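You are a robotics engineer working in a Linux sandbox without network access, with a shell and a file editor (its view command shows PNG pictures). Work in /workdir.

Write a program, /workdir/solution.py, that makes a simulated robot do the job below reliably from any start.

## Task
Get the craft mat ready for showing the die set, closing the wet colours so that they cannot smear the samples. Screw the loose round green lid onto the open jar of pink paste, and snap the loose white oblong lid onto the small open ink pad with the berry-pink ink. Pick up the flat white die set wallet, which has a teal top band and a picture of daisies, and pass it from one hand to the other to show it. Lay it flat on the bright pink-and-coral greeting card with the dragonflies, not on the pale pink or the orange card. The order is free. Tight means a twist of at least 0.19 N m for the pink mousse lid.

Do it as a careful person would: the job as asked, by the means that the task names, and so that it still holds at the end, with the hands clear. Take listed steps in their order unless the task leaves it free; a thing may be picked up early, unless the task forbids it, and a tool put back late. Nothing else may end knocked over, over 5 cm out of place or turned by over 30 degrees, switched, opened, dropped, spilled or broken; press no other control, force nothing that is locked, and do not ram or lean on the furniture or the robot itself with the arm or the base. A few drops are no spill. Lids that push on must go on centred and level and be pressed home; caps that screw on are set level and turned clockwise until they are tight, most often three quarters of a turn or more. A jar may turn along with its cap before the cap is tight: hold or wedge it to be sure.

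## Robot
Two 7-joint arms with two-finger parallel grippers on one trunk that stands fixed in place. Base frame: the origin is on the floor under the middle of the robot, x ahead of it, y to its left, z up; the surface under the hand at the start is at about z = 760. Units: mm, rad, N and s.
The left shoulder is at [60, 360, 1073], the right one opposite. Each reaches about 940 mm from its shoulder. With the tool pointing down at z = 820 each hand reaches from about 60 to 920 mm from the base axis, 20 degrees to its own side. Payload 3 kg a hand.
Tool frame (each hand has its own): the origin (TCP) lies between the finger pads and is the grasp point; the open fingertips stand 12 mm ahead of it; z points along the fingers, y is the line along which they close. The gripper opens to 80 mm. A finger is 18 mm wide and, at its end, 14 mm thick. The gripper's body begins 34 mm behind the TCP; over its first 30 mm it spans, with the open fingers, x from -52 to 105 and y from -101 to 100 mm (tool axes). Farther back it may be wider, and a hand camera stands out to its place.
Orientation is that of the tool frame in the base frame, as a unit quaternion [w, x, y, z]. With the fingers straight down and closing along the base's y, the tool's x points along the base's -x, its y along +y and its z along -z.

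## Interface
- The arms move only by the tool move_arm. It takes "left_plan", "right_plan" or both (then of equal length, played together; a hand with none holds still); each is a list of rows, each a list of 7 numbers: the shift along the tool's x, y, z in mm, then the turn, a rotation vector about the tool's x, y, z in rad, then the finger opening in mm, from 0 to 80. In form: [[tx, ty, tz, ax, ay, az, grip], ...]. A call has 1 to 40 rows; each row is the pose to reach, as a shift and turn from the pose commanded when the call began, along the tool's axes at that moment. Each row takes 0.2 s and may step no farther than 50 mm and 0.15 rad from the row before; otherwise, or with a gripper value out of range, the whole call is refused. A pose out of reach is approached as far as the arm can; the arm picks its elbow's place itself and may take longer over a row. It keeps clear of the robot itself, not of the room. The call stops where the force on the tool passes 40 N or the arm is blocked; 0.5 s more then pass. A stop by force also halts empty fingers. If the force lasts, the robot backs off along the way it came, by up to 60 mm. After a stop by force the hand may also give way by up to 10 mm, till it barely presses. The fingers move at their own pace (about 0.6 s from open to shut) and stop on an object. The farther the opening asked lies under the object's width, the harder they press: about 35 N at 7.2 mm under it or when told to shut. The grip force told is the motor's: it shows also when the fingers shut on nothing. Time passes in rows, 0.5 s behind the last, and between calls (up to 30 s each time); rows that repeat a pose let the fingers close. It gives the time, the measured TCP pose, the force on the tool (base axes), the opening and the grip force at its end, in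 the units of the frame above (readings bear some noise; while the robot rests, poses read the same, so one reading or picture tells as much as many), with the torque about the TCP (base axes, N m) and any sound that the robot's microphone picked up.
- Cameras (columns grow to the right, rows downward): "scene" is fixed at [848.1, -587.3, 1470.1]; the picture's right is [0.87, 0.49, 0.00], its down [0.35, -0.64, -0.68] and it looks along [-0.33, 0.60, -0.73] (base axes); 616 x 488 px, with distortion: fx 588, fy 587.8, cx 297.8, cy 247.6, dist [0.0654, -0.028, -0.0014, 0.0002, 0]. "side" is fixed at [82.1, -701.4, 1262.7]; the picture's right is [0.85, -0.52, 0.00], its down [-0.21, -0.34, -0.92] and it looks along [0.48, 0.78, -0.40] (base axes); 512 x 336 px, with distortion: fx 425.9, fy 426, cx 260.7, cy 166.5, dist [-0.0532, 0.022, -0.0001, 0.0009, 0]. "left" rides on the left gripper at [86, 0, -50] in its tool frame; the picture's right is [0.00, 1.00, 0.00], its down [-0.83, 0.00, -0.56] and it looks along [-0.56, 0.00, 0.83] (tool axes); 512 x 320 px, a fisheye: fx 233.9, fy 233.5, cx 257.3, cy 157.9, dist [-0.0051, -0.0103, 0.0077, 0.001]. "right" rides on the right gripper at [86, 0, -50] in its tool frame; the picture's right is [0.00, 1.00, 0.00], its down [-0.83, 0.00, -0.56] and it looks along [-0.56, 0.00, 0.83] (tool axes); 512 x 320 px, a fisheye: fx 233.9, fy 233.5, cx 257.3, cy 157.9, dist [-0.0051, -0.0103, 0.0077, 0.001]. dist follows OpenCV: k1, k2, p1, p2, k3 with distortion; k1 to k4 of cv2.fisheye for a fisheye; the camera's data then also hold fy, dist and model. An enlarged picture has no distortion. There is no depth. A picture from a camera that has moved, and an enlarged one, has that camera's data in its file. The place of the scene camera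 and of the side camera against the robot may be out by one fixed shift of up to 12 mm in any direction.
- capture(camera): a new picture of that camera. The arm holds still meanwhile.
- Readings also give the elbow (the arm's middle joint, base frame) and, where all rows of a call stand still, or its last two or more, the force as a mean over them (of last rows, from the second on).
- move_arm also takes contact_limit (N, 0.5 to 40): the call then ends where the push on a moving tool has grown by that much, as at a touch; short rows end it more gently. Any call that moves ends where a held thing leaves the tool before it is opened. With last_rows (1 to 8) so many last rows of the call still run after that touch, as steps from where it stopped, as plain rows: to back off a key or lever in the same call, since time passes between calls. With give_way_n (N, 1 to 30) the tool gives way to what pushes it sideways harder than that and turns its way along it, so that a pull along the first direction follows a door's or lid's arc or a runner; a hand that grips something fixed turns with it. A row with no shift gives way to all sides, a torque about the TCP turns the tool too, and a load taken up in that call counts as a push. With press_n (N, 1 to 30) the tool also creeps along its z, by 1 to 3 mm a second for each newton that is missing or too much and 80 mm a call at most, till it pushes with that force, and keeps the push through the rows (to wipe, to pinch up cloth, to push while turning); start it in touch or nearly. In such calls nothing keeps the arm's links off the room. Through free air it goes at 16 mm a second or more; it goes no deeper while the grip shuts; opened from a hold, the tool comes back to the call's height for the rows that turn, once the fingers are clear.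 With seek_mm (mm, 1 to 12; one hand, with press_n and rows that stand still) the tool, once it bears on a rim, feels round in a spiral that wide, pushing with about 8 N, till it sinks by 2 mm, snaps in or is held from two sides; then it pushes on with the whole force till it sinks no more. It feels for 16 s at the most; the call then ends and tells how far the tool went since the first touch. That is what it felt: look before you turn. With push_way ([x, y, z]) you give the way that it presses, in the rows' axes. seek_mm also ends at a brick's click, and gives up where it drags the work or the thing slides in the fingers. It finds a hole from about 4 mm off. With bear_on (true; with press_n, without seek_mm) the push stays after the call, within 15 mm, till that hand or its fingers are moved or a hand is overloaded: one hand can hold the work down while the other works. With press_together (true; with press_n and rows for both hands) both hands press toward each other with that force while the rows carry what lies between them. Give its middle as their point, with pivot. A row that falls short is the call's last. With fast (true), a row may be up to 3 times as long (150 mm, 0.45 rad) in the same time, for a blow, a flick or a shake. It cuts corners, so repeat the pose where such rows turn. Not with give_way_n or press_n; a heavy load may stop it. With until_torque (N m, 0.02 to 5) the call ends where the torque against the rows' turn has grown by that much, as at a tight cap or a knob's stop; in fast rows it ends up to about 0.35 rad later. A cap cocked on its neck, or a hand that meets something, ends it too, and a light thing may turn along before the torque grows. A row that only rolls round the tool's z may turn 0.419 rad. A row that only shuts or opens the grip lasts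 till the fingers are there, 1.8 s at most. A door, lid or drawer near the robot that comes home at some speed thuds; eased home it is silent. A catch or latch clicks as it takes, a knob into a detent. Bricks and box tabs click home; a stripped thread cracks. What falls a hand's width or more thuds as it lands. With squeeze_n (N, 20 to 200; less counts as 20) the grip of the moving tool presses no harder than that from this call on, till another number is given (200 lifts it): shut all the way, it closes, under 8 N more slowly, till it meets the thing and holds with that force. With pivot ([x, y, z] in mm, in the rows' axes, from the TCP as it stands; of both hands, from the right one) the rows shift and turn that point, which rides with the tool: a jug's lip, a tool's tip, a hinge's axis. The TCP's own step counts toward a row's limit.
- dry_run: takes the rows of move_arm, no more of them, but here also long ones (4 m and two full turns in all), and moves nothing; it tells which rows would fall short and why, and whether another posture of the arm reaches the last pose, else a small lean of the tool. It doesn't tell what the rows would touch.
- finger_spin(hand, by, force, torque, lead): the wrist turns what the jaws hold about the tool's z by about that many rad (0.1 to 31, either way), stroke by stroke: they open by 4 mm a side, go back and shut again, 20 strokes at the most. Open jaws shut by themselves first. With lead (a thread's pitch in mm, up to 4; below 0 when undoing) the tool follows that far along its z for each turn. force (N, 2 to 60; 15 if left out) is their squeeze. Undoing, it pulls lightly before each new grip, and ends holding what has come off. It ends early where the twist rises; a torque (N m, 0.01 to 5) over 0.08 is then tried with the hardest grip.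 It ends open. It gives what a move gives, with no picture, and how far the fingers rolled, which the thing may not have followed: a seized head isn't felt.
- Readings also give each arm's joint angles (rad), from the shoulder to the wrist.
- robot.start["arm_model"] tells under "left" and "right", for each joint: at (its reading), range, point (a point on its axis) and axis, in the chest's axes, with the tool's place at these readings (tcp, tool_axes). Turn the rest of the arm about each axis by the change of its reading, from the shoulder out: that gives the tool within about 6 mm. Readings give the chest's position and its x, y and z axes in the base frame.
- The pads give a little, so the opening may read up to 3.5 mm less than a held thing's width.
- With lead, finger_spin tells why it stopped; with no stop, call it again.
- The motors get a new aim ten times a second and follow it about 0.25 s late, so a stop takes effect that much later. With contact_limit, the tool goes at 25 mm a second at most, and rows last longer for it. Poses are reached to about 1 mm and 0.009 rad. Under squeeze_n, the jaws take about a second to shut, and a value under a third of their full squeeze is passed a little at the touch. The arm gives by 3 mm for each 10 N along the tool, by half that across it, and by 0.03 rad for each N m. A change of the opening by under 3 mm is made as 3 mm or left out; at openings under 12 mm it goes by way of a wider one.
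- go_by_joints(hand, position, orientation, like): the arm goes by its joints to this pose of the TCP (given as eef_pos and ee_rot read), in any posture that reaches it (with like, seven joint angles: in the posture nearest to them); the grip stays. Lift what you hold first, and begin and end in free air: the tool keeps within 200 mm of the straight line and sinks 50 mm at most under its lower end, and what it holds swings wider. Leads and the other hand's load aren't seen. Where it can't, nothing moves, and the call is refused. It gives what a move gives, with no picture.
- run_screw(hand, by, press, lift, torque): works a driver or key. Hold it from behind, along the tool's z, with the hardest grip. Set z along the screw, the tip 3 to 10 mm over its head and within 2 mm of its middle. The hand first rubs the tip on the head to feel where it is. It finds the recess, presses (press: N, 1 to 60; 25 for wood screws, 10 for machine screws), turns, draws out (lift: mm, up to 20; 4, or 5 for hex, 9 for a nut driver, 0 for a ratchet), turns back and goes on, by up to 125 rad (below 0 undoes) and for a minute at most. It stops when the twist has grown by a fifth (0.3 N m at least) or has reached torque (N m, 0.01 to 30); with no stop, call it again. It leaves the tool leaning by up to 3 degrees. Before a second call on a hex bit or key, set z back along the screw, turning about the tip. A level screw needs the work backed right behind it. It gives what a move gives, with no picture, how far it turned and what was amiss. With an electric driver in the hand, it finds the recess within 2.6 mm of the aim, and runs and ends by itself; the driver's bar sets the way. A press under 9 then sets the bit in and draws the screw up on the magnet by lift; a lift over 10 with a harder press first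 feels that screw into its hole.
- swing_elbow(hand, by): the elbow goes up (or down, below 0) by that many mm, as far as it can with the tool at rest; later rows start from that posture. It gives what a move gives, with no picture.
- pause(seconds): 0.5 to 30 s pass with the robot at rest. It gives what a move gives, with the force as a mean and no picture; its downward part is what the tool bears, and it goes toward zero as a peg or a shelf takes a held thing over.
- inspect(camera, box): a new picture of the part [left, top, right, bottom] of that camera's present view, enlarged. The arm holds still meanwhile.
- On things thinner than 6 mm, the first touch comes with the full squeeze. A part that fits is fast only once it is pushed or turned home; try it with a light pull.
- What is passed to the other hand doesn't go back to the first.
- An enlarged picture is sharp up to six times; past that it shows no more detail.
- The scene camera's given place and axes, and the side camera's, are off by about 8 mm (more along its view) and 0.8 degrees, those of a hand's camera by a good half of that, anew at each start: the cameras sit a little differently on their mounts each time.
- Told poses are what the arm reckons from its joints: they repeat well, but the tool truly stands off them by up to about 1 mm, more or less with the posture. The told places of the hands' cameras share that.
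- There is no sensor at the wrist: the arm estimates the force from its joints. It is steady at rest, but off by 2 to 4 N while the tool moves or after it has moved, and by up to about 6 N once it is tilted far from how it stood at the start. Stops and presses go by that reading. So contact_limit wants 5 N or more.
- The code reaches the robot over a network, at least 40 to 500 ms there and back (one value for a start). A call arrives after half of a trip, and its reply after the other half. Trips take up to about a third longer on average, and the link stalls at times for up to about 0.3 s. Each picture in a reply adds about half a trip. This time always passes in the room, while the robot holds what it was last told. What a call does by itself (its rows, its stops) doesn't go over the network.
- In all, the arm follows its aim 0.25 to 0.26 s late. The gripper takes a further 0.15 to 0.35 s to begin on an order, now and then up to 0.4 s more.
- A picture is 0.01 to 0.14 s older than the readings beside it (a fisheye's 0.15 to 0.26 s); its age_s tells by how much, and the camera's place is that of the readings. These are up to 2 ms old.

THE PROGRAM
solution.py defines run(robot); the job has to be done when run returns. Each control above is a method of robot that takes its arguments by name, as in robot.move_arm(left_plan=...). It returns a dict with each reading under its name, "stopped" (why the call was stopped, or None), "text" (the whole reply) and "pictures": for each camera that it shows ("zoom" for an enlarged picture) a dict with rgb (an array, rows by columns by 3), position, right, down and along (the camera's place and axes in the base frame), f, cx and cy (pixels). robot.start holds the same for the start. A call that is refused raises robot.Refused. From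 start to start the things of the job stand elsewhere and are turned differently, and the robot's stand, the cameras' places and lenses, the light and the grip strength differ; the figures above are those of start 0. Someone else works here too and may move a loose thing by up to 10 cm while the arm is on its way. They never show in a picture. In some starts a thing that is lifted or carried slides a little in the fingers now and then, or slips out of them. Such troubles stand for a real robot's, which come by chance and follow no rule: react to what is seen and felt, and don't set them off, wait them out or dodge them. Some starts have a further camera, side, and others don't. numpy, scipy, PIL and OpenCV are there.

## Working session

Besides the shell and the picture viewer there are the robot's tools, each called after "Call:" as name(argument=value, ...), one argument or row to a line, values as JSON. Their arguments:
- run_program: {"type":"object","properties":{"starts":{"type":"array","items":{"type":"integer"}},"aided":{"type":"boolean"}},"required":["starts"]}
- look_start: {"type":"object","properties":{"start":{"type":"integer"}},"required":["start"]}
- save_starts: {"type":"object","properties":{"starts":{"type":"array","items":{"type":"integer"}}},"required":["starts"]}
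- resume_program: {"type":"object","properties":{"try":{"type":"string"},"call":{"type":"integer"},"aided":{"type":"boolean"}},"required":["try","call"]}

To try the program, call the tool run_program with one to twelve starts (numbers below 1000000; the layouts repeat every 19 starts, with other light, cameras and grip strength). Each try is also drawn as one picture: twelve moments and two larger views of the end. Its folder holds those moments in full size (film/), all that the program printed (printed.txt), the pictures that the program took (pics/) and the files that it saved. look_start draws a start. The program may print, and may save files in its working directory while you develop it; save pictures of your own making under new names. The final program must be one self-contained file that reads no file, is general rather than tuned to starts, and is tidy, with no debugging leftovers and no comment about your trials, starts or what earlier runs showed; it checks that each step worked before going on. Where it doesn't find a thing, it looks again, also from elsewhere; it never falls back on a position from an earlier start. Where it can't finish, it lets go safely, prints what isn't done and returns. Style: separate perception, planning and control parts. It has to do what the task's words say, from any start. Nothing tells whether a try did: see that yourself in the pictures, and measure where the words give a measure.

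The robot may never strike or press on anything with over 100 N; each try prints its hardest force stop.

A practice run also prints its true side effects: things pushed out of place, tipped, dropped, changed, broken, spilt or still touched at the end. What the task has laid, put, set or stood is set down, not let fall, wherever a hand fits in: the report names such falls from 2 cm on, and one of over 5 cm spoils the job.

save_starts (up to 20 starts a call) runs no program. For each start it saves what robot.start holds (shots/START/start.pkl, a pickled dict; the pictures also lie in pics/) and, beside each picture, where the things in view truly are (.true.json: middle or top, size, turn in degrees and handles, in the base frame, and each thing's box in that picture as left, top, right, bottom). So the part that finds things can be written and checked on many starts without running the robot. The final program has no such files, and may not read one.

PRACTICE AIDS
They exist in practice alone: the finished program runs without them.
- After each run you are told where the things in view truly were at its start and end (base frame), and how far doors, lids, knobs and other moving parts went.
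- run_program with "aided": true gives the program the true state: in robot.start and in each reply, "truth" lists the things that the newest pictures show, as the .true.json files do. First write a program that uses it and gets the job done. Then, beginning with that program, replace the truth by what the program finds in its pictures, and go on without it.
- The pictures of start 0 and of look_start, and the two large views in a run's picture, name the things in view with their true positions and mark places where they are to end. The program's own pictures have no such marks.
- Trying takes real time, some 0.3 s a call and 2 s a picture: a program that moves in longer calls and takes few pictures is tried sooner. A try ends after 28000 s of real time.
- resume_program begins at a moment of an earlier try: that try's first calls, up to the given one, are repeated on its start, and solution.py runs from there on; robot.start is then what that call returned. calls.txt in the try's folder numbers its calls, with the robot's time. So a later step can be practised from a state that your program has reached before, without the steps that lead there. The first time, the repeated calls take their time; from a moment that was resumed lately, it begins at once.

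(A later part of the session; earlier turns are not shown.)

```bash
cd /workdir; diff -r /tmp/src_v2/e_arm.py src/e_arm.py; diff /tmp/src_v2/g_hand.py src/g_hand.py; diff /tmp/src_v2/f_plan.py src/f_plan.py; cat dev/log.py
```

```text
10c10,11
<     EASY = np.array([0.0, 0.0, 0.0, 1.8, 0.0, 1.3, -0.8])  # a posture far from all joint limits
---
>     # Postures far from all joint limits. The right wrist is kept wound back, as it has to turn a lid clockwise.
>     EASY = {"left": [0.0, 0.0, 0.0, 1.8, 0.0, 1.3, -0.8], "right": [0.0, 0.0, 0.0, 1.8, 0.0, 1.3, -1.5]}
15c16
<         self.at = np.array(model["at"])
---
>         self.at, self.easy = np.array(model["at"]), np.array(self.EASY[side])
32c33
<         """The joint angles for the pose that lie near the given ones, or None."""
---
>         """The joint angles for the pose that lie near the given ones, or None. The wrist's roll must stay free."""
37c38
<                 return joints
---
>                 return joints if self.low[6] < joints[6] < self.high[6] else None
44a46,48
>     def strain(self, joints):
>         return np.inf if joints is None else np.linalg.norm((joints - self.easy) / (self.high - self.low))
> 
48,49c52
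<         return min((joints for joints in found if joints is not None), default=None,
<                    key=lambda joints: np.linalg.norm((joints - self.EASY) / (self.high - self.low)))
---
>         return min(found, key=self.strain)
51,54c54,55
<     def follows(self, path, joints=None):
<         """Whether the arm can go along the poses, from these joint angles or from its easiest."""
<         if joints is None:
<             joints = self.posture(path[0])
---
>     def arrival(self, path, joints):
>         """The joint angles after going along the poses from the given ones, or None."""
58,59c59
<         return joints is not None
< 
---
>         return joints
61,67c61,75
< def line(start, goal, step=40.0, long_way=False):
<     """Poses from start to goal, at most step and 0.12 rad apart."""
<     rotation = turn_vector(goal.R @ start.R.T)
<     if long_way and np.linalg.norm(rotation) > np.pi / 2:
<         rotation = rotation - 2 * np.pi * unit(rotation)
<     count = int(max(np.linalg.norm(goal.p - start.p) / step, np.linalg.norm(rotation) / 0.12)) + 1
<     return [Pose(start.p + (goal.p - start.p) * share, turn(rotation * share) @ start.R)
---
>     def follows(self, path):
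>         """Whether the arm can go along the poses, beginning in its easiest posture."""
>         return self.arrival(path, self.posture(path[0])) is not None
> 
>     def easiest_way(self, start, goal, joints):
>         """The straight way to the goal, turning the way round that leaves the arm least strained."""
>         ways = [line(start, goal, 30, windings) for windings in (0, -1, 1)]
>         return min(ways, key=lambda way: self.strain(self.arrival(way, np.clip(joints, self.low, self.high))))
> 
> 
> def line(start, goal, step, windings=0):
>     """Poses from start to goal, about step and 0.12 rad apart at most, with whole turns about the upright added."""
>     rotation, winding = turn_vector(goal.R @ start.R.T), 2 * np.pi * windings * UP
>     count = int(max(np.linalg.norm(goal.p - start.p) / step, np.linalg.norm(rotation + winding) / 0.12)) + 1
>     return [Pose(start.p + (goal.p - start.p) * share, turn(winding * share) @ turn(rotation * share) @ start.R)
48a49,55
>     def glide(self, path):
>         """Follows a path through free air. If the arm falls short, the next move starts from where it truly is."""
>         if not self.follow(path):
>             raise Trouble(f"the {self.side} arm {self.reply['stopped']}")
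>         if not self.tcp.near(self.aim, 1.3, 0.012):
>             self.aim = self.tcp
> 
50c57
<         """Goes straight through free air, turning the way round that the wrist allows."""
---
>         """Goes straight to the goal."""
54,59c61
<             joints = self.read("joint angles")
<             ways = [line(self.aim, goal, step, long_way) for long_way in (False, True)]
<             if not self.follow(next((way for way in ways if self.model.follows(way, joints)), ways[0])):
<                 raise Trouble(f"the {self.side} arm {self.reply['stopped']}")
<             if not self.tcp.near(goal, 1.3, 0.012):
<                 self.aim = self.tcp
---
>             self.glide(line(self.aim, goal, step))
62a65,69
>     def cross(self, goal):
>         """Goes straight over the things on the table, where the hand is free to turn either way round."""
>         self.glide(self.model.easiest_way(self.aim, goal, self.read("joint angles")))
>         self.move(goal)
> 
70,71c77,87
<         """Goes slowly towards the goal. Returns whether it touched something on the way."""
<         return not self.follow(line(self.aim, goal, step), contact_limit=force)
---
>         """Goes slowly towards the goal. Returns whether it touched something on the way.
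>         The reading of the force is rough, so a touch counts only when it comes again at the same place."""
>         for count in range(4):
>             before = self.tcp
>             if self.follow(line(self.aim, goal, step), contact_limit=force):
>                 return False
>             if "force" not in self.reply["stopped"]:
>                 raise Trouble(f"the {self.side} arm {self.reply['stopped']}")
>             if count and self.tcp.near(before, 2):
>                 break
>         return True
81c97,99
<             self.move(goal.not_below(CARRY_Z), 30)
---
>             self.cross(goal.not_below(CARRY_Z))
>         if goal.p[2] < self.aim.p[2] - 10 and self.feel(goal, 12, 20.0):
>             raise Trouble(f"something is in the {self.side} hand's way")
92c110
<         with suppress(self.robot.Refused):
---
>         try:
96a115,116
>         except self.robot.Refused:
>             self.cross(goal)
137,138c157,158
<     def sight(self, thing, middle, half, tilt=1e-4):
<         """The exact pose of a small thing near the middle, from a plain and an enlarged picture, or None."""
---
>     def sight(self, thing, expected, half, tilt=1e-4):
>         """The exact pose of a small thing near the expected one, from a plain and an enlarged picture, or None."""
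140c160
<         rough = find_thing([view], thing, middle, half, [middle[2]], tilt)
---
>         rough = find_thing([view], thing, expected, half, tilt)
143,144c163,164
<     def overview(self, thing, middle, tilt=1e-4):
<         """The exact pose of a large thing near the middle, from two views high over it, or None."""
---
>     def look_down_at(self, point):
>         """Two views from high over a point."""
146c166
<         for pose in overviews(self.model, self.side, middle):
---
>         for pose in overviews(self.model, self.side, point):
149c169,176
<         rough = find_thing(views, thing, middle, 130, [middle[2]], tilt) if views else None
---
>         if not views:
>             raise Trouble(f"the {self.side} arm cannot reach a place to look from")
>         return views
> 
>     def overview(self, thing, expected, tilt):
>         """The exact pose of a large thing near the expected one, or None."""
>         views = self.look_down_at(expected.p)
>         rough = find_thing(views, thing, expected, 130, tilt)
57,58c57,58
<     """The grip on a lid that has most room and, of those, is nearest to the wanted azimuth. An oblong lid
<     is taken by its ends, which stay free even where its pad stands close beside another."""
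---
>     """The grip on a lid, as deep as its floor allows, that has most room and is nearest to the wanted azimuth.
>     An oblong lid is taken by its ends, which stay free even where its pad stands close beside another."""
60,64c60,67
<     normal = pose.R[:, 2]
<     grips = [Pose(pose.p + 3 * normal, tilting(normal) @ leaning(azimuth, lean)) for azimuth in turns]
<     grips.sort(key=lambda grip: relief.overlap(grip.apply(HAND_UNDERSIDE)) - 12 * np.cos(grip.yaw - wanted))
<     for grip in grips:
<         if model.follows([grip.not_below(CARRY_Z), grip]):
---
>     point = pose.apply((1.2 + 12 * np.cos(lean) + 9 * np.sin(lean) - lid.size[2]) * UP)
>     grips = [Pose(point, tilting(pose.R[:, 2]) @ leaning(azimuth, lean)) for azimuth in turns]
> 
>     def cost(grip):
>         return relief.overlap(grip.apply(HAND_UNDERSIDE)) + 200 * grip.R[2, 1] ** 2 - 12 * np.cos(grip.yaw - wanted)
> 
>     for grip in sorted(grips, key=cost):
>         if grip.R[2, 2] < -0.7 and model.follows([grip.not_below(CARRY_Z), grip]):
100,102c103,106
< def sits_on(lid, vessel, rise):
<     """Whether a lid's pose is centred and level on a vessel's, with its top no more than rise higher."""
<     return np.linalg.norm((lid.p - vessel.p)[:2]) < 15 and lid.tilt < rad(3) and 0 < lid.p[2] - vessel.p[2] < rise
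---
> def sits_on(lid, pose, place):
>     """Whether a lid in this pose is centred, level and over the rim of the vessel at that place."""
>     shift = pose.p - place.p
>     return np.linalg.norm(shift[:2]) < 10 and pose.tilt < rad(3) and 0 < shift[2] < lid.size[2] - 2.5
179a184,185
>     if wallet.tilt > rad(7) or not wallet.near(card, 70):
>         raise Trouble("the wallet lies where the fingers cannot get it")


# ---- development logging ----
import pickle, time
np.set_printoptions(precision=2, suppress=True, linewidth=250)
_LOG = dict(file=None, truth={}, time=0, n=0, pics=[])
_NAMES = {'white lid': 'pink dye pad lid', 'open ink pad': 'pink dye ink pad', 'green lid': 'pink mousse lid', 'open jar': 'pink mousse jar', 'wallet': 'die set wallet', 'dragonfly card': 'dragonfly greeting card'}
Pose.__repr__ = lambda s: f"<{s.p.round(1)} yaw {np.degrees(s.yaw):.1f} tilt {np.degrees(s.tilt):.1f}>"
def log(*a, truth=None):
    if _LOG['file'] is None: return
    t = _LOG['truth'].get(_NAMES[truth.name]) if truth else None
    print(f"{_LOG['n']:3d} {_LOG['time']:6.1f}", *a, *(['| true', t['centre'], t['yaw'], t['tilt'], t.get('foot_top_z')] if t else []), file=_LOG['file'], flush=True)
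def log_call(hand, goal, options):
    r = hand.reply; m = goal.inverse() @ hand.tcp
    extra = [x for x in r['text'].split('\n') if not x.startswith(('left_', 'right_', 'time', 'chest')) and x.strip() and 'joints allow' not in x]
    o = options if isinstance(options, str) else ','.join(f'{k}={v}' for k, v in options.items() if k != 'push_way')
    log('    .', hand.side[0], hand.tcp, 'miss', round(np.linalg.norm(m.p), 1), round(np.linalg.norm(turn_vector(m.R)), 3), 'w', hand.width, hand.read('finger_force'), 'F', hand.read('force'), 'q', hand.read('joint angles').round(1), o, 'STOP' if r['stopped'] else '', ' / '.join(extra)[:260])
def log_start(robot):
    _LOG['file'] = open('log.txt', 'w'); _LOG['t0'] = time.time()
    def wrap(name):
        f = getattr(robot, name)
        def g(**k):
            _LOG['n'] += 1
            try: r = f(**k)
            except robot.Refused as e:
                log('REFUSED', name, str(e)[:150]); raise
            _LOG['time'] = r.get('time', _LOG['time'])
            if name in ('capture', 'inspect'):
                _LOG['pics'].append((_LOG['n'], name, k, r['pictures'], r.get('truth')))
                for t in r.get('truth') or []: _LOG['truth'][t['name']] = t
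            return r
        setattr(robot, name, g)
    for n in ('move_arm', 'capture', 'inspect', 'go_by_joints', 'pause'): wrap(n)
def log_end(robot):
    log('END', round(time.time() - _LOG['t0']))
    pickle.dump(_LOG['pics'], open('pics.pkl', 'wb'))
ONLY = ''
def only(steps):
    return {k: v for k, v in steps.items() if not ONLY or any(w in k for w in ONLY.split(','))}
```

```bash
cd /workdir; sed -n '/ 65 /,/^112 /p' runs/028_start405/log.txt | cut -c1-230 | head -90
```

```text
 65  112.4     . r <[ 588.3  -56.9 1009.6] yaw -66.0 tilt 179.8> miss 0.7 0.004 w 80.1 0.1 F [ 0.4 -1.  -0.3] q [ 0.2  0.3  0.4  1.9 -0.1  1.  -1.4]   
 66  115.6     . r <[ 449.5   50.1 1010.3] yaw 45.4 tilt 154.9> miss 0.8 0.008 w 80.1 0.0 F [-1.2  1.6  0.2] q [ 0.3 -0.   0.5  2.4 -0.   0.3 -3.1] joints  
 67  123.7     . r <[450.1  49.8 824.4] yaw 45.2 tilt 154.9> miss 0.5 0.004 w 80.1 0.0 F [-1.3 -0.4  1. ] q [ 0.8  0.5 -0.2  2.3 -0.7 -0.1 -2.5] contact_limit=12  
 68  123.7   find green lid 0.94 <[451.2  49.9 771.9] yaw 0.1 tilt 0.0>
 69  123.7   measure green lid 1.0 <[450.7  49.6 773.4] yaw 0.0 tilt 0.3>
 70  125.8     . r <[450.9  49.1 806. ] yaw 45.2 tilt 154.9> miss 0.6 0.004 w 80.1 0.0 F [-0.5  0.2  1.4] q [ 0.9  0.5 -0.2  2.3 -0.7 -0.2 -2.4] contact_limit=12  
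 71  128.6     . r <[450.9  49.9 776. ] yaw 45.4 tilt 154.9> miss 0.4 0.005 w 80.1 0.0 F [-0.7  0.2  0. ] q [ 1.   0.6 -0.3  2.3 -0.7 -0.3 -2.4] contact_limit=6  
 72  130.6     . r <[450.9  49.9 776.1] yaw 45.2 tilt 154.9> miss 0.4 0.004 w 67.9 40.1 F [-0.7  0.2  0. ] q [ 1.   0.6 -0.3  2.3 -0.7 -0.3 -2.4]   
 73  131.9     . r <[450.8  49.4 816.2] yaw 45.2 tilt 154.9> miss 0.5 0.004 w 67.9 39.7 F [-1.7 -0.6 -0.6] q [ 0.9  0.5 -0.2  2.3 -0.8 -0.2 -2.4]   
 74  132.9     . r <[450.6  49.1 889.9] yaw 45.4 tilt 155.1> miss 0.5 0.005 w 67.9 39.8 F [-0.8 -0.2 -0.4] q [ 0.5  0.3  0.2  2.4 -0.6  0.  -2.6]   
 75  136.4     . r <[ 794.2 -100.5  889.9] yaw 46.4 tilt 155.3> miss 0.7 0.007 w 67.9 40.1 F [-1.5 -0.9  1.1] q [-0.2  0.9  0.6  1.5 -0.4  0.5 -3.5]   
 76  137.9     . r <[794.1 -99.7 868.5] yaw 46.4 tilt 155.2> miss 0.4 0.005 w 67.9 39.9 F [-1.9 -0.2 -0.5] q [-0.2  0.9  0.6  1.5 -0.4  0.5 -3.5] contact_limit=12  
 77  137.9   find open jar 0.95 <[832.4 -60.2 798.4] yaw -0.1 tilt 0.0>
 78  137.9   measure open jar 0.9 <[832.8 -60.8 802.4] yaw -0.7 tilt 0.0>
 79  137.9   find green lid 0.84 <[795.5 -99.6 865.5] yaw 0.0 tilt 0.0>
 80  137.9   measure green lid 1.0 <[ 794.4 -100.3  865.7] yaw 1.2 tilt 0.3>
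 81  140.4     . r <[832.  -60.3 857.3] yaw 46.4 tilt 154.7> miss 0.6 0.003 w 67.9 40.0 F [-0.5 -1.2 -0.1] q [-0.   1.1  0.6  1.2 -0.4  0.6 -3.5]   
 82  141.7     . r <[832.3 -60.1 826. ] yaw 46.4 tilt 154.7> miss 0.2 0.003 w 67.9 39.9 F [-1.6  0.6  0.5] q [-0.   1.2  0.5  1.2 -0.4  0.6 -3.5]   
 83  144.4     . r <[832.6 -59.6 811.5] yaw 46.5 tilt 154.6> miss 4.5 0.005 w 67.9 39.8 F [-2.5 -0.3  5.6] q [-0.   1.2  0.5  1.1 -0.4  0.5 -3.5] contact_limit=6  
 84  144.4   find green lid 0.85 <[834.  -59.5 808.5] yaw 0.0 tilt 0.0>
 85  144.4   measure green lid 1.0 <[832.8 -60.1 808.7] yaw 1.2 tilt 0.2>
 85  144.4 TOUCH green lid False [ 0.15  0.57 -0.51] [0.   0.68 6.27]
 86  146.2     . r <[831.8 -60.  847.4] yaw 46.4 tilt 154.8> miss 0.8 0.002 w 67.9 40.2 F [-0.3 -1.6 -1.4] q [-0.   1.1  0.6  1.2 -0.4  0.6 -3.5]   
 87  147.3     . r <[831.8 -60.5 890. ] yaw 46.4 tilt 154.8> miss 0.7 0.002 w 67.9 40.1 F [-1.6  0.8 -1.1] q [-0.   1.   0.6  1.2 -0.4  0.6 -3.5]   
 88  148.4     . r <[794.5 -99.8 890.3] yaw 46.3 tilt 155.1> miss 0.8 0.003 w 67.9 39.7 F [-0.8 -1.1  0. ] q [-0.2  0.9  0.6  1.5 -0.4  0.5 -3.5]   
 89  149.8     . r <[ 794.6 -100.4  872.5] yaw 46.3 tilt 155.1> miss 0.2 0.003 w 67.9 39.9 F [-1.  -0.3  0.9] q [-0.2  0.9  0.6  1.5 -0.4  0.5 -3.5] contact_limit=12  
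 90  149.8   find open jar 0.44 <[797.9  25.2 802.4] yaw -0.7 tilt 0.0>
 90  149.8 MOVED open jar <[832.8 -60.8 802.4] yaw -0.7 tilt 0.0> None
 91  151.3     . r <[ 782.9 -112.9  908. ] yaw 46.3 tilt 155.2> miss 0.7 0.005 w 67.9 40.1 F [-0.1  0.5 -1.1] q [-0.2  0.8  0.6  1.6 -0.4  0.5 -3.5]   
 92  152.5     . r <[ 782.6 -113.3 1009.5] yaw 46.3 tilt 155.2> miss 0.9 0.005 w 67.9 40.1 F [-1.1 -1.  -1.1] q [-0.3  0.7  0.7  1.6 -0.3  0.7 -3.5]   
 93  156.9     . r <[ 809.  -127.1 1009.9] yaw -109.7 tilt 180.0> miss 0.3 0.005 w 67.9 39.8 F [-0.4 -0.3 -1.4] q [ 0.3  0.9  0.   0.8 -0.   1.4 -0.9] joints  
 95  158.8     . r <[ 778.9 -106.2 1010. ] yaw -139.8 tilt 179.7> miss 0.2 0.006 w 67.9 40.7 F [ 0.7 -2.2 -0.5] q [ 0.4  0.8 -0.1  1.   0.1  1.3 -0.4] joints  
 96  158.8   find open jar 0.59 <[784.   46.6 799. ] yaw 0.0 tilt 0.0>
 97  163.8     . r <[749.4 -17.8 921.4] yaw -10.0 tilt 157.3> miss 0.5 0.004 w 67.9 39.6 F [-0.1  0.7 -0.8] q [ 0.2  0.7  0.3  1.6 -0.4  0.5 -2.2]   
 98  166.0     . r <[739.2  12.9 890. ] yaw 38.8 tilt 155.1> miss 0.3 0.005 w 67.9 39.1 F [ 0.5  0.7 -0.7] q [ 0.1  0.8  0.5  1.6 -0.6  0.4 -3. ]   
 99  167.4     . r <[739.6  12.9 873.9] yaw 38.7 tilt 155.1> miss 0.7 0.006 w 67.9 39.6 F [-0.1 -0.8 -0.3] q [ 0.1  0.9  0.5  1.6 -0.6  0.4 -3. ] contact_limit=12  
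100  167.4   find open jar 0.44 <[793.   69.9 803.3] yaw -0.0 tilt 0.0>
100  167.4 MOVED open jar <[785.6  43.9 803.3] yaw -0.0 tilt 0.0> None
101  168.9     . r <[726.    1.9 909.3] yaw 38.7 tilt 155.1> miss 0.3 0.006 w 67.9 39.6 F [-0.8  0.  -0.7] q [ 0.   0.8  0.5  1.7 -0.5  0.4 -3. ]   
102  170.3     . r <[ 725.7    2.  1010.1] yaw 38.7 tilt 155.1> miss 0.5 0.006 w 67.9 39.9 F [-0.2 -1.5 -1.6] q [-0.1  0.6  0.6  1.6 -0.4  0.6 -3.1]   
103  174.5     . r <[ 760.7  -22.5 1009.3] yaw -109.8 tilt 179.8> miss 1.1 0.005 w 67.9 39.9 F [-0.7  0.5 -2. ] q [ 0.4  0.9  0.   0.9 -0.   1.4 -0.8] joints  
105  176.3     . r <[ 731.4   -1.4 1010. ] yaw -139.6 tilt 179.8> miss 0.2 0.008 w 67.9 40.2 F [-0.7  0.4  1.4] q [ 0.5  0.8 -0.1  1.1  0.   1.3 -0.2] joints  
106  176.3   find open jar 0.6 <[780.2  60.8 799. ] yaw 0.0 tilt 0.0>
107  181.4     . r <[735.2   9.8 920.6] yaw 89.9 tilt 157.0> miss 0.6 0.005 w 67.9 39.8 F [-0.3 -1.5 -1.6] q [ 0.7  0.7 -0.2  1.5  0.6  0.7  1.7]   
108  183.7     . r <[735.8  13.4 895.9] yaw 49.1 tilt 154.9> miss 6.0 0.141 w 67.9 40.2 F [ 0.2  0.1 -1.8] q [ 1.3  1.2 -1.2  1.5  1.6  1.   2.1]   right hand out of reach, approached as far as the arm can: row 7 (row 7: joint 7 a
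109  184.6     . r <[735.8  13.7 895.6] yaw 49.1 tilt 154.9> miss 5.6 0.141 w 67.9 39.8 F [-1.8 -0.6 -2.9] q [ 1.3  1.2 -1.2  1.5  1.6  1.   2.1]   right hand out of reach, approached as far as the arm can: row 1 (row 1: joint 7 a
110  185.4     . r <[735.9  13.4 895.6] yaw 49.1 tilt 154.9> miss 5.7 0.141 w 67.9 40.1 F [-1.7 -0.7 -2.9] q [ 1.3  1.2 -1.2  1.5  1.6  1.   2.1]   right hand out of reach, approached as far as the arm can: row 1 (row 1: joint 7 a
111  186.3     . r <[735.9  13.4 895.5] yaw 49.1 tilt 154.9> miss 5.6 0.141 w 67.9 39.7 F [-1.7 -0.7 -2.9] q [ 1.3  1.2 -1.2  1.5  1.6  1.   2.1]   right hand out of reach, approached as far as the arm can: row 1 (row 1: joint 7 a
111  186.3 TROUBLE close_jar the right arm cannot reach its goal
114  190.7     . l <[ 400.   420.1 1059.8] yaw 180.0 tilt 179.8> miss 0.2 0.003 w 80.1 0.0 F [ 0.3  0.7 -0.1] q [-0.3 -0.6  0.1  2.7  0.1  1.1 -0.2]   
115  191.6     . r <[735.9  13.4 895.5] yaw 49.1 tilt 154.9> miss 26.5 0.141 w 67.9 40.1 F [-1.7 -0.7 -2.9] q [ 1.3  1.2 -1.2  1.5  1.6  1.   2.1] contact_limit=12  right hand out of reach, approached as far as the arm can: row 1 
116  192.4     . r <[735.9  13.4 895.5] yaw 49.1 tilt 154.9> miss 26.5 0.141 w 67.9 40.3 F [-1.7 -0.6 -3. ] q [ 1.3  1.2 -1.2  1.5  1.6  1.   2.1]   
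117  193.3     . r <[735.9  13.4 895.5] yaw 49.1 tilt 154.9> miss 26.5 0.141 w 67.9 40.1 F [-1.8 -0.6 -2.9] q [ 1.3  1.2 -1.2  1.5  1.6  1.   2.1]   right hand out of reach, approached as far as the arm can: row 1 (row 1: joint 7 
118  194.2     . r <[735.9  13.4 895.5] yaw 49.1 tilt 154.9> miss 26.5 0.141 w 67.9 39.8 F [-1.7 -0.7 -2.9] q [ 1.3  1.2 -1.2  1.5  1.6  1.   2.1]   right hand out of reach, approached as far as the arm can: row 1 (row 1: joint 7 
118  194.2 TROUBLE close_jar the right arm cannot reach its goal
121  198.5     . l <[ 400.   420.1 1059.8] yaw 180.0 tilt 179.8> miss 0.2 0.003 w 80.1 0.1 F [ 0.3  0.7 -0.1] q [-0.3 -0.6  0.1  2.7  0.1  1.1 -0.2]   
122  199.5     . r <[735.9  13.4 895.5] yaw 49.1 tilt 154.9> miss 26.5 0.141 w 67.9 39.9 F [-1.7 -0.7 -2.9] q [ 1.3  1.2 -1.2  1.5  1.6  1.   2.1] contact_limit=12  right hand out of reach, approached as far as the arm can: row 1 
123  200.3     . r <[735.9  13.4 895.5] yaw 49.1 tilt 154.9> miss 26.5 0.141 w 67.9 39.7 F [-1.7 -0.7 -2.9] q [ 1.3  1.2 -1.2  1.5  1.6  1.   2.1]   
124  201.2     . r <[735.9  13.4 895.5] yaw 49.1 tilt 154.9> miss 26.5 0.141 w 67.9 39.8 F [-1.8 -0.6 -2.8] q [ 1.3  1.2 -1.2  1.5  1.6  1.   2.1]   right hand out of reach, approached as far as the arm can: row 1 (row 1: joint 7 
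125  202.1     . r <[735.9  13.4 895.5] yaw 49.1 tilt 154.9> miss 26.5 0.141 w 67.9 39.8 F [-1.7 -0.7 -2.8] q [ 1.3  1.2 -1.2  1.5  1.6  1.   2.1]   right hand out of reach, approached as far as the arm can: row 1 (row 1: joint 7 
125  202.1 TROUBLE close_jar the right arm cannot reach its goal
128  206.4     . l <[ 400.   420.1 1059.8] yaw 180.0 tilt 179.8> miss 0.2 0.003 w 80.1 0.0 F [ 0.3  0.8 -0.2] q [-0.3 -0.6  0.1  2.7  0.1  1.1 -0.2]   
129  208.8     . r <[515.9  42.6 893.1] yaw 45.8 tilt 155.0> miss 65.6 0.01 w 67.9 39.8 F [ 1.4 -0.2 -1.8] q [ 2.   0.9 -1.3  2.2  1.6  0.7  2.1]   right hand out of reach, approached as far as the arm can: row 8 (row 8: joint 7 a
130  209.6     . r <[505.   44.1 891.9] yaw 45.8 tilt 154.7> miss 54.6 0.012 w 67.9 39.9 F [ 0.   1.  -2.8] q [ 2.   0.9 -1.2  2.2  1.6  0.7  2.1]   right hand out of reach, approached as far as the arm can: row 1 (row 1: joint 7 
131  210.5     . r <[498.1  44.5 892. ] yaw 46.1 tilt 154.4> miss 47.7 0.019 w 67.9 39.7 F [-0.5 -0.2  0.4] q [ 2.   0.9 -1.2  2.2  1.6  0.7  2.1]   right hand out of reach, approached as far as the arm can: row 1 (row 1: joint 7 
132  211.4     . r <[493.7  45.3 892.6] yaw 46.1 tilt 154.5> miss 43.3 0.017 w 67.9 39.9 F [ 0.2 -1.3  0.1] q [ 2.   0.9 -1.2  2.2  1.6  0.7  2.1]   right hand out of reach, approached as far as the arm can: row 1 (row 1: joint 7 
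132  211.4 TROUBLE let_go the right arm cannot reach its goal
133  212.7     . r <[552.   39.8 891.9] yaw 44.9 tilt 154.1> miss 184.1 0.08 w 67.9 40.2 F [-1.1 -0.5 -2.2] q [ 1.8  1.  -1.2  2.1  1.6  0.7  2.1]   right hand out of reach, approached as far as the arm can: row 3 (row 3: joint 7 
134  213.8     . r <[564.   38.6 891.9] yaw 44.9 tilt 154.1> miss 172.0 0.08 w 67.9 39.7 F [ 1.6 -1.3 -0.3] q [ 1.8  0.9 -1.2  2.   1.6  0.7  2.1]   right hand out of reach, approached as far as the arm can: row 1 (row 1: joint 7 
135  214.7     . r <[572.2  38.6 891.4] yaw 44.6 tilt 154.1> miss 163.9 0.073 w 67.9 39.6 F [-1.2  0.8 -2.2] q [ 1.8  1.  -1.2  2.   1.6  0.8  2.1]   right hand out of reach, approached as far as the arm can: row 1 (row 1: joint 7
136  215.6     . r <[579.4  37.6 892.1] yaw 44.6 tilt 154.1> miss 156.6 0.073 w 67.9 40.5 F [-0.1 -0.9 -0.9] q [ 1.7  1.  -1.2  2.   1.6  0.7  2.1]   right hand out of reach, approached as far as the arm can: row 1 (row 1: joint 7
136  215.6 TROUBLE close_jar the right arm cannot reach its goal
139  219.9     . l <[ 400.   420.1 1059.8] yaw 180.0 tilt 179.8> miss 0.2 0.003 w 80.1 0.0 F [-0.2 -2.2 -1. ] q [-0.3 -0.6  0.1  2.7  0.1  1.1 -0.2]   
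140  220.9     . r <[587.8  37.2 892.4] yaw 44.6 tilt 154.1> miss 148.2 0.073 w 67.9 39.3 F [-0.7  0.5 -1.2] q [ 1.7  1.  -1.2  2.   1.6  0.7  2.1]   right hand out of reach, approached as far as the arm can: row 1 (row 1: joint 7
141  221.8     . r <[594.   36.5 892.8] yaw 44.6 tilt 154.1> miss 142.0 0.073 w 67.9 40.0 F [-1.4 -1.1 -0.7] q [ 1.7  1.  -1.2  2.   1.6  0.8  2.1]   right hand out of reach, approached as far as the arm can: row 1 (row 1: joint 7
142  222.6     . r <[598.4  35.7 892. ] yaw 44.4 tilt 153.7> miss 137.5 0.074 w 67.9 40.0 F [-1.3 -0.3 -0.5] q [ 1.7  1.  -1.2  1.9  1.6  0.8  2.1]   right hand out of reach, approached as far as the arm can: row 1 (row 1: joint 7
143  223.5     . r <[603.6  35.6 892.8] yaw 44.4 tilt 153.7> miss 132.4 0.074 w 67.9 39.9 F [ 0.2 -0.4 -1.2] q [ 1.7  1.  -1.2  1.9  1.6  0.8  2.1]   right hand out of reach, approached as far as the arm can: row 1 (row 1: joint 7
143  223.5 TROUBLE close_jar the right arm cannot reach its goal
146  227.9     . l <[ 400.   420.1 1059.8] yaw 180.0 tilt 179.8> miss 0.2 0.003 w 80.1 0.1 F [ 0.2 -0.5 -1.1] q [-0.3 -0.6  0.1  2.7  0.1  1.1 -0.2]   
147  228.8     . r <[608.4  35.8 893.6] yaw 44.4 tilt 153.7> miss 127.6 0.074 w 67.9 39.8 F [-0.2 -0.2 -1.6] q [ 1.7  1.  -1.2  1.9  1.6  0.8  2.1]   right hand out of reach, approached as far as the arm can: row 1 (row 1: joint 7
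148  229.7     . r <[612.   35.5 893.7] yaw 44.4 tilt 153.7> miss 124.0 0.074 w 67.9 40.4 F [-1.2 -1.  -2.8] q [ 1.6  1.  -1.2  1.9  1.5  0.8  2.1]   right hand out of reach, approached as far as the arm can: row 1 (row 1: joint 7
149  230.6     . r <[615.7  35.9 894.4] yaw 44.4 tilt 153.7> miss 120.4 0.074 w 67.9 39.7 F [-2.1  0.7 -1.4] q [ 1.7  1.  -1.2  1.9  1.6  0.8  2.1]   right hand out of reach, approached as far as the arm can: row 1 (row 1: joint 7
150  231.4     . r <[619.2  35.5 894.5] yaw 44.5 tilt 153.2> miss 116.9 0.078 w 67.9 40.1 F [-1.7  1.5 -2.2] q [ 1.7  1.  -1.2  1.9  1.6  0.8  2.1]   right hand out of reach, approached as far as the arm can: row 1 (row 1: joint 7
150  231.4 TROUBLE close_jar the right arm cannot reach its goal
153  235.8     . l <[ 400.   420.1 1059.8] yaw 180.0 tilt 179.8> miss 0.2 0.003 w 80.1 0.0 F [-0.2  0.7 -0.8] q [-0.3 -0.6  0.1  2.7  0.1  1.1 -0.2]   
154  240.5     . r <[556.3  40.7 892.4] yaw -179.9 tilt 153.5> miss 0.8 0.011 w 67.9 40.0 F [-2.8  0.5 -0.7] q [ 1.3  1.  -1.   1.4  0.9  1.7  0.2]   
155  245.2     . r <[492.1  47.2 891.3] yaw -43.4 tilt 154.4> miss 1.1 0.007 w 67.9 40.3 F [-1.4 -0.4 -0.9] q [ 1.8  0.7 -1.   2.   0.2  0.7 -1.7]   
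156  248.4     . r <[451.5  49.6 891.1] yaw 45.0 tilt 155.3> miss 1.3 0.006 w 67.9 40.0 F [-0.8 -0.3 -1.3] q [ 0.9  0.3 -0.1  2.4 -0.   0.  -3.1]   
157  249.3     . r <[450.1  50.  889.1] yaw 45.2 tilt 154.8> miss 1.2 0.007 w 67.9 39.8 F [-2.1  0.  -0.6] q [ 0.9  0.3 -0.1  2.4  0.  -0.  -3.1]   
158  253.8     . r <[450.7  50.8 806.1] yaw 45.2 tilt 154.8> miss 10.4 0.007 w 67.9 39.6 F [-1.8 -1.6 -0.6] q [ 0.8  0.5 -0.   2.4 -0.  -0.2 -3.1] contact_limit=12 STOP stopped in row 5 (right hand): the force on the tool changed 
```

```bash
cd /workdir; cat src/a_geometry.py; cat /tmp/t.py; for r in 401 402 404 409 410; do echo == $r; grep -E "yaw [0-9]+\.[0-9] tilt 15[45]" runs/028_start$r/log.txt | sed -E 's/.*r (<[^>]*>).*(q \[[^]]*\]).*/\1 \2/' | sed -n '1p;2p;9p;10p;11p;20p'; done
```

```text
"""Gets a craft mat ready for showing a die set.

The right hand snaps the white lid on the open ink pad and screws the green lid on the open jar. Then it
takes the die set wallet off its rack and passes it to the left hand, which lays it on the dragonfly card.
All things are found and measured in the pictures of the two hand cameras.
"""
import itertools
from dataclasses import dataclass

import cv2
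import numpy as np
from scipy import ndimage
from scipy.optimize import least_squares
from scipy.spatial.transform import Rotation


class Trouble(Exception):
    """A step has not worked."""


# ======================================================================================
# Geometry (mm and rad; poses are in the base frame unless said otherwise)
# ======================================================================================

UP = np.array([0.0, 0.0, 1.0])
AHEAD, LEFT = np.eye(3)[:2]
TABLE_Z = 760.0
TABLE_MIDDLE, TABLE_HALF = (600, 0), (400, 520)  # the part of the table that the arms reach
OPEN = 80.0  # the fingers' full opening
rad = np.radians


def unit(vector):
    return np.asarray(vector, float) / np.linalg.norm(vector)


def turn(vector):
    """Rotation matrix of a rotation vector."""
    return Rotation.from_rotvec(vector).as_matrix()


def turn_vector(matrix):
    return Rotation.from_matrix(matrix).as_rotvec()


def heading(angle):
    return np.array([np.cos(angle), np.sin(angle), 0.0])


def axes_from(z, y):
    """Axes with this z, and with y as near to the given one as can be."""
    z = unit(z)
    y = unit(y - np.dot(y, z) * z)
    return np.column_stack([np.cross(y, z), y, z])


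def tilting(normal):
    """The least rotation that takes the upright to a normal."""
    return turn(np.cross(UP, normal) / np.sinc(np.arccos(np.clip(normal[2], -1, 1)) / np.pi))


def leaning(azimuth, lean):
    """Tool axes pointing down, with the camera towards azimuth and the fingers leant that way."""
    out = heading(azimuth)
    return axes_from(out * np.sin(lean) - UP * np.cos(lean), np.cross(out, UP))


@dataclass
class Pose:
    p: np.ndarray
    R: np.ndarray

    @staticmethod
    def level(x, y, z, yaw):
        return Pose(np.array([x, y, z], float), turn(yaw * UP))

    def __matmul__(self, other):
        return Pose(self.apply(other.p), self.R @ other.R)

    def apply(self, points):
        return np.asarray(points, float) @ self.R.T + self.p

    def inverse(self):
        return Pose(-self.R.T @ self.p, self.R.T)

    def shifted(self, shift):
        return Pose(self.p + shift, self.R)

    def raised(self, height):
        return self.shifted(height * UP)

    def not_below(self, z):
        return self.raised(max(z - self.p[2], 0))

    def swung(self, point, rotation):
        """Turned about a point by a rotation vector."""
        return Pose(point + turn(rotation) @ (self.p - point), turn(rotation) @ self.R)

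    def changed(self, change):
        """Shifted by change[:3] and turned by change[3:], both in its own axes."""
        return self @ Pose(change[:3], turn(change[3:]))

    def near(self, other, distance, angle=np.inf):
        return np.linalg.norm(self.p - other.p) < distance and np.linalg.norm(turn_vector(self.R.T @ other.R)) < angle

    @property
    def yaw(self):
        return np.arctan2(self.R[1, 0], self.R[0, 0])

    @property
    def tilt(self):
        return np.arccos(np.clip(self.R[2, 2], -1, 1))


# The hand camera in the tool frame; its axes are the picture's right, down and along.
CAMERA = Pose(np.array([86.0, 0.0, -50.0]), axes_from([-np.sin(rad(34)), 0.0, np.cos(rad(34))], -AHEAD))
import sys,pickle,importlib.util,glob,json,numpy as np
def load(dirn,name):
    src=''.join(open(f).read() for f in sorted(glob.glob(dirn+'/*.py')))+open('/workdir/dev/log.py').read()
    open(f'/tmp/{name}.py','w').write(src); sys.path.insert(0,'/tmp'); return __import__(name)
A=load('/tmp/src_v3','sa'); B=load('/workdir/src','sb')
for k in range(19):
    st=pickle.load(open(f'/workdir/shots/{k}/start.pkl','rb'))
    T={}
    for f in glob.glob(f'/workdir/shots/{k}/pics/*.true.json'):
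        j=json.load(open(f)); j=j['things'] if isinstance(j,dict) and 'things' in j else j
        for t in j: T[t['name']]=t
    row=[]
    for M in (A,B):
        m={s:M.ArmModel(st,s) for s in ('left','right')}
        jar=T['pink mousse jar']['centre']; pad=T['pink dye ink pad']
        js=M.jar_stance(m['right'],M.Pose.level(jar[0],jar[1],802,0))
        ps=M.pad_stance(m['right'],M.Pose.level(*pad['centre'][:2],779,np.radians(pad['yaw']+90)))
        sv=[''.join('x' if m[s].posture(p) is not None else '-' for p in M.survey_poses(s,n)) for s in m for n in (0,1,2)]
        w=T['die set wallet']['centre'];c=T['dragonfly greeting card']['centre']
        ov=[tuple(round(np.degrees(p.yaw)) for p in M.overviews(m[s],s,np.array([*pt[:2],z]))) for s in m for pt,z in ((w,850),(w,950),(c,770))]
        row.append((np.degrees(js).round(),np.degrees(ps).round(),sv,ov))
    print(k, 'same' if str(row[0])==str(row[1]) else row, row[0][:2])
== 401
<[ 703.2  -49.7 1018.5] yaw 0.0 tilt 154.8> q [ 0.2  0.4  0.2  1.8 -0.5  0.6 -2.3]
<[ 723.4 -227.5  890.4] yaw 30.5 tilt 155.1> q [-0.6  0.7  0.8  2.  -0.8  0.3 -3. ]
<[ 782.1 -204.   811.2] yaw 37.2 tilt 155.0> q [-0.5  1.   0.7  1.6 -0.9  0.4 -3.2]
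<[ 782.1 -204.2  840.8] yaw 37.1 tilt 155.1> q [-0.5  1.   0.8  1.7 -0.8  0.4 -3.2]
<[ 783.7 -203.3  858.5] yaw 36.9 tilt 155.5> q [-0.5  1.   0.8  1.7 -0.8  0.5 -3.2]
<[ 787.4 -201.3  822.9] yaw 37.2 tilt 154.2> q [-0.4  1.   0.7  1.6 -0.8  0.4 -3.2]
== 402
<[ 703.1  -50.1 1018.8] yaw 0.3 tilt 154.9> q [ 0.2  0.4  0.3  1.8 -0.5  0.6 -2.3]
<[ 399.4  -49.5 1009.7] yaw 45.0 tilt 155.1> q [ 0.9 -0.3 -0.2  2.7 -0.1  0.3 -3.1]
<[ 725.9 -255.7  890.1] yaw 36.0 tilt 154.7> q [ 2.2 -1.1 -1.9  1.9 -1.3  0.7 -2.9]
<[ 726.  -256.4  864.7] yaw 36.0 tilt 154.7> q [ 2.2 -1.1 -2.   1.9 -1.4  0.6 -2.9]
<[ 725.7 -255.8  890. ] yaw 35.9 tilt 155.1> q [ 2.2 -1.1 -1.9  1.9 -1.3  0.7 -2.9]
<[ 770.  -224.6  858.6] yaw 20.9 tilt 155.1> q [ 2.4 -1.2 -2.   1.7 -1.4  0.7 -2.6]
== 404
<[ 703.4  -49.7 1018.3] yaw 0.2 tilt 155.0> q [ 0.2  0.4  0.3  1.8 -0.5  0.6 -2.3]
<[ 451.4  -49.  1009.8] yaw 30.0 tilt 154.9> q [ 0.6 -0.2  0.   2.6 -0.2  0.3 -2.8]
<[ 781.4 -240.8  889.6] yaw 36.3 tilt 154.9> q [-0.4  0.8  0.6  1.8 -0.4  0.4 -3.4]
<[ 781.2 -240.6  866.7] yaw 36.3 tilt 155.0> q [-0.4  0.8  0.6  1.7 -0.5  0.4 -3.4]
<[ 824.8 -208.9  856.5] yaw 36.3 tilt 155.1> q [-0.3  1.   0.6  1.5 -0.5  0.5 -3.4]
<[ 827.8 -207.8  827.6] yaw 35.9 tilt 155.4> q [-0.3  1.   0.6  1.5 -0.5  0.4 -3.4]
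== 409
<[ 703.4  -50.4 1018.3] yaw 0.2 tilt 154.9> q [ 0.2  0.4  0.3  1.8 -0.5  0.6 -2.3]
<[ 399.3   -0.4 1010. ] yaw 44.8 tilt 155.0> q [ 0.8 -0.2 -0.   2.6 -0.1  0.3 -3.1]
<[ 748.5 -129.8  890.6] yaw 45.5 tilt 154.9> q [-0.3  0.8  0.6  1.8 -0.4  0.4 -3.4]
<[ 748.4 -129.6  868.2] yaw 45.4 tilt 154.8> q [-0.3  0.8  0.6  1.8 -0.5  0.3 -3.4]
<[786.  -91.9 854.7] yaw 45.5 tilt 154.9> q [-0.1  0.9  0.6  1.5 -0.5  0.4 -3.4]
<[788.1 -90.2 826.2] yaw 45.0 tilt 154.9> q [-0.1  1.   0.6  1.5 -0.5  0.4 -3.4]
== 410
<[ 702.8  -49.7 1018. ] yaw 0.2 tilt 155.0> q [ 0.2  0.4  0.3  1.8 -0.5  0.6 -2.3]
<[ 449.4   49.8 1010.4] yaw 44.9 tilt 155.0> q [ 0.3 -0.   0.5  2.4 -0.   0.3 -3.1]
<[ 780.8 -155.5  890. ] yaw 42.7 tilt 154.8> q [-0.3  0.8  0.6  1.7 -0.4  0.4 -3.4]
<[ 780.5 -155.3  866.5] yaw 42.7 tilt 154.8> q [-0.3  0.9  0.6  1.7 -0.5  0.4 -3.4]
<[ 819.5 -120.5  858. ] yaw 42.8 tilt 154.2> q [-0.2  1.   0.6  1.4 -0.5  0.5 -3.4]
<[ 823.5 -118.1  827.1] yaw 42.1 tilt 154.8> q [-0.2  1.1  0.6  1.4 -0.5  0.5 -3.4]
```

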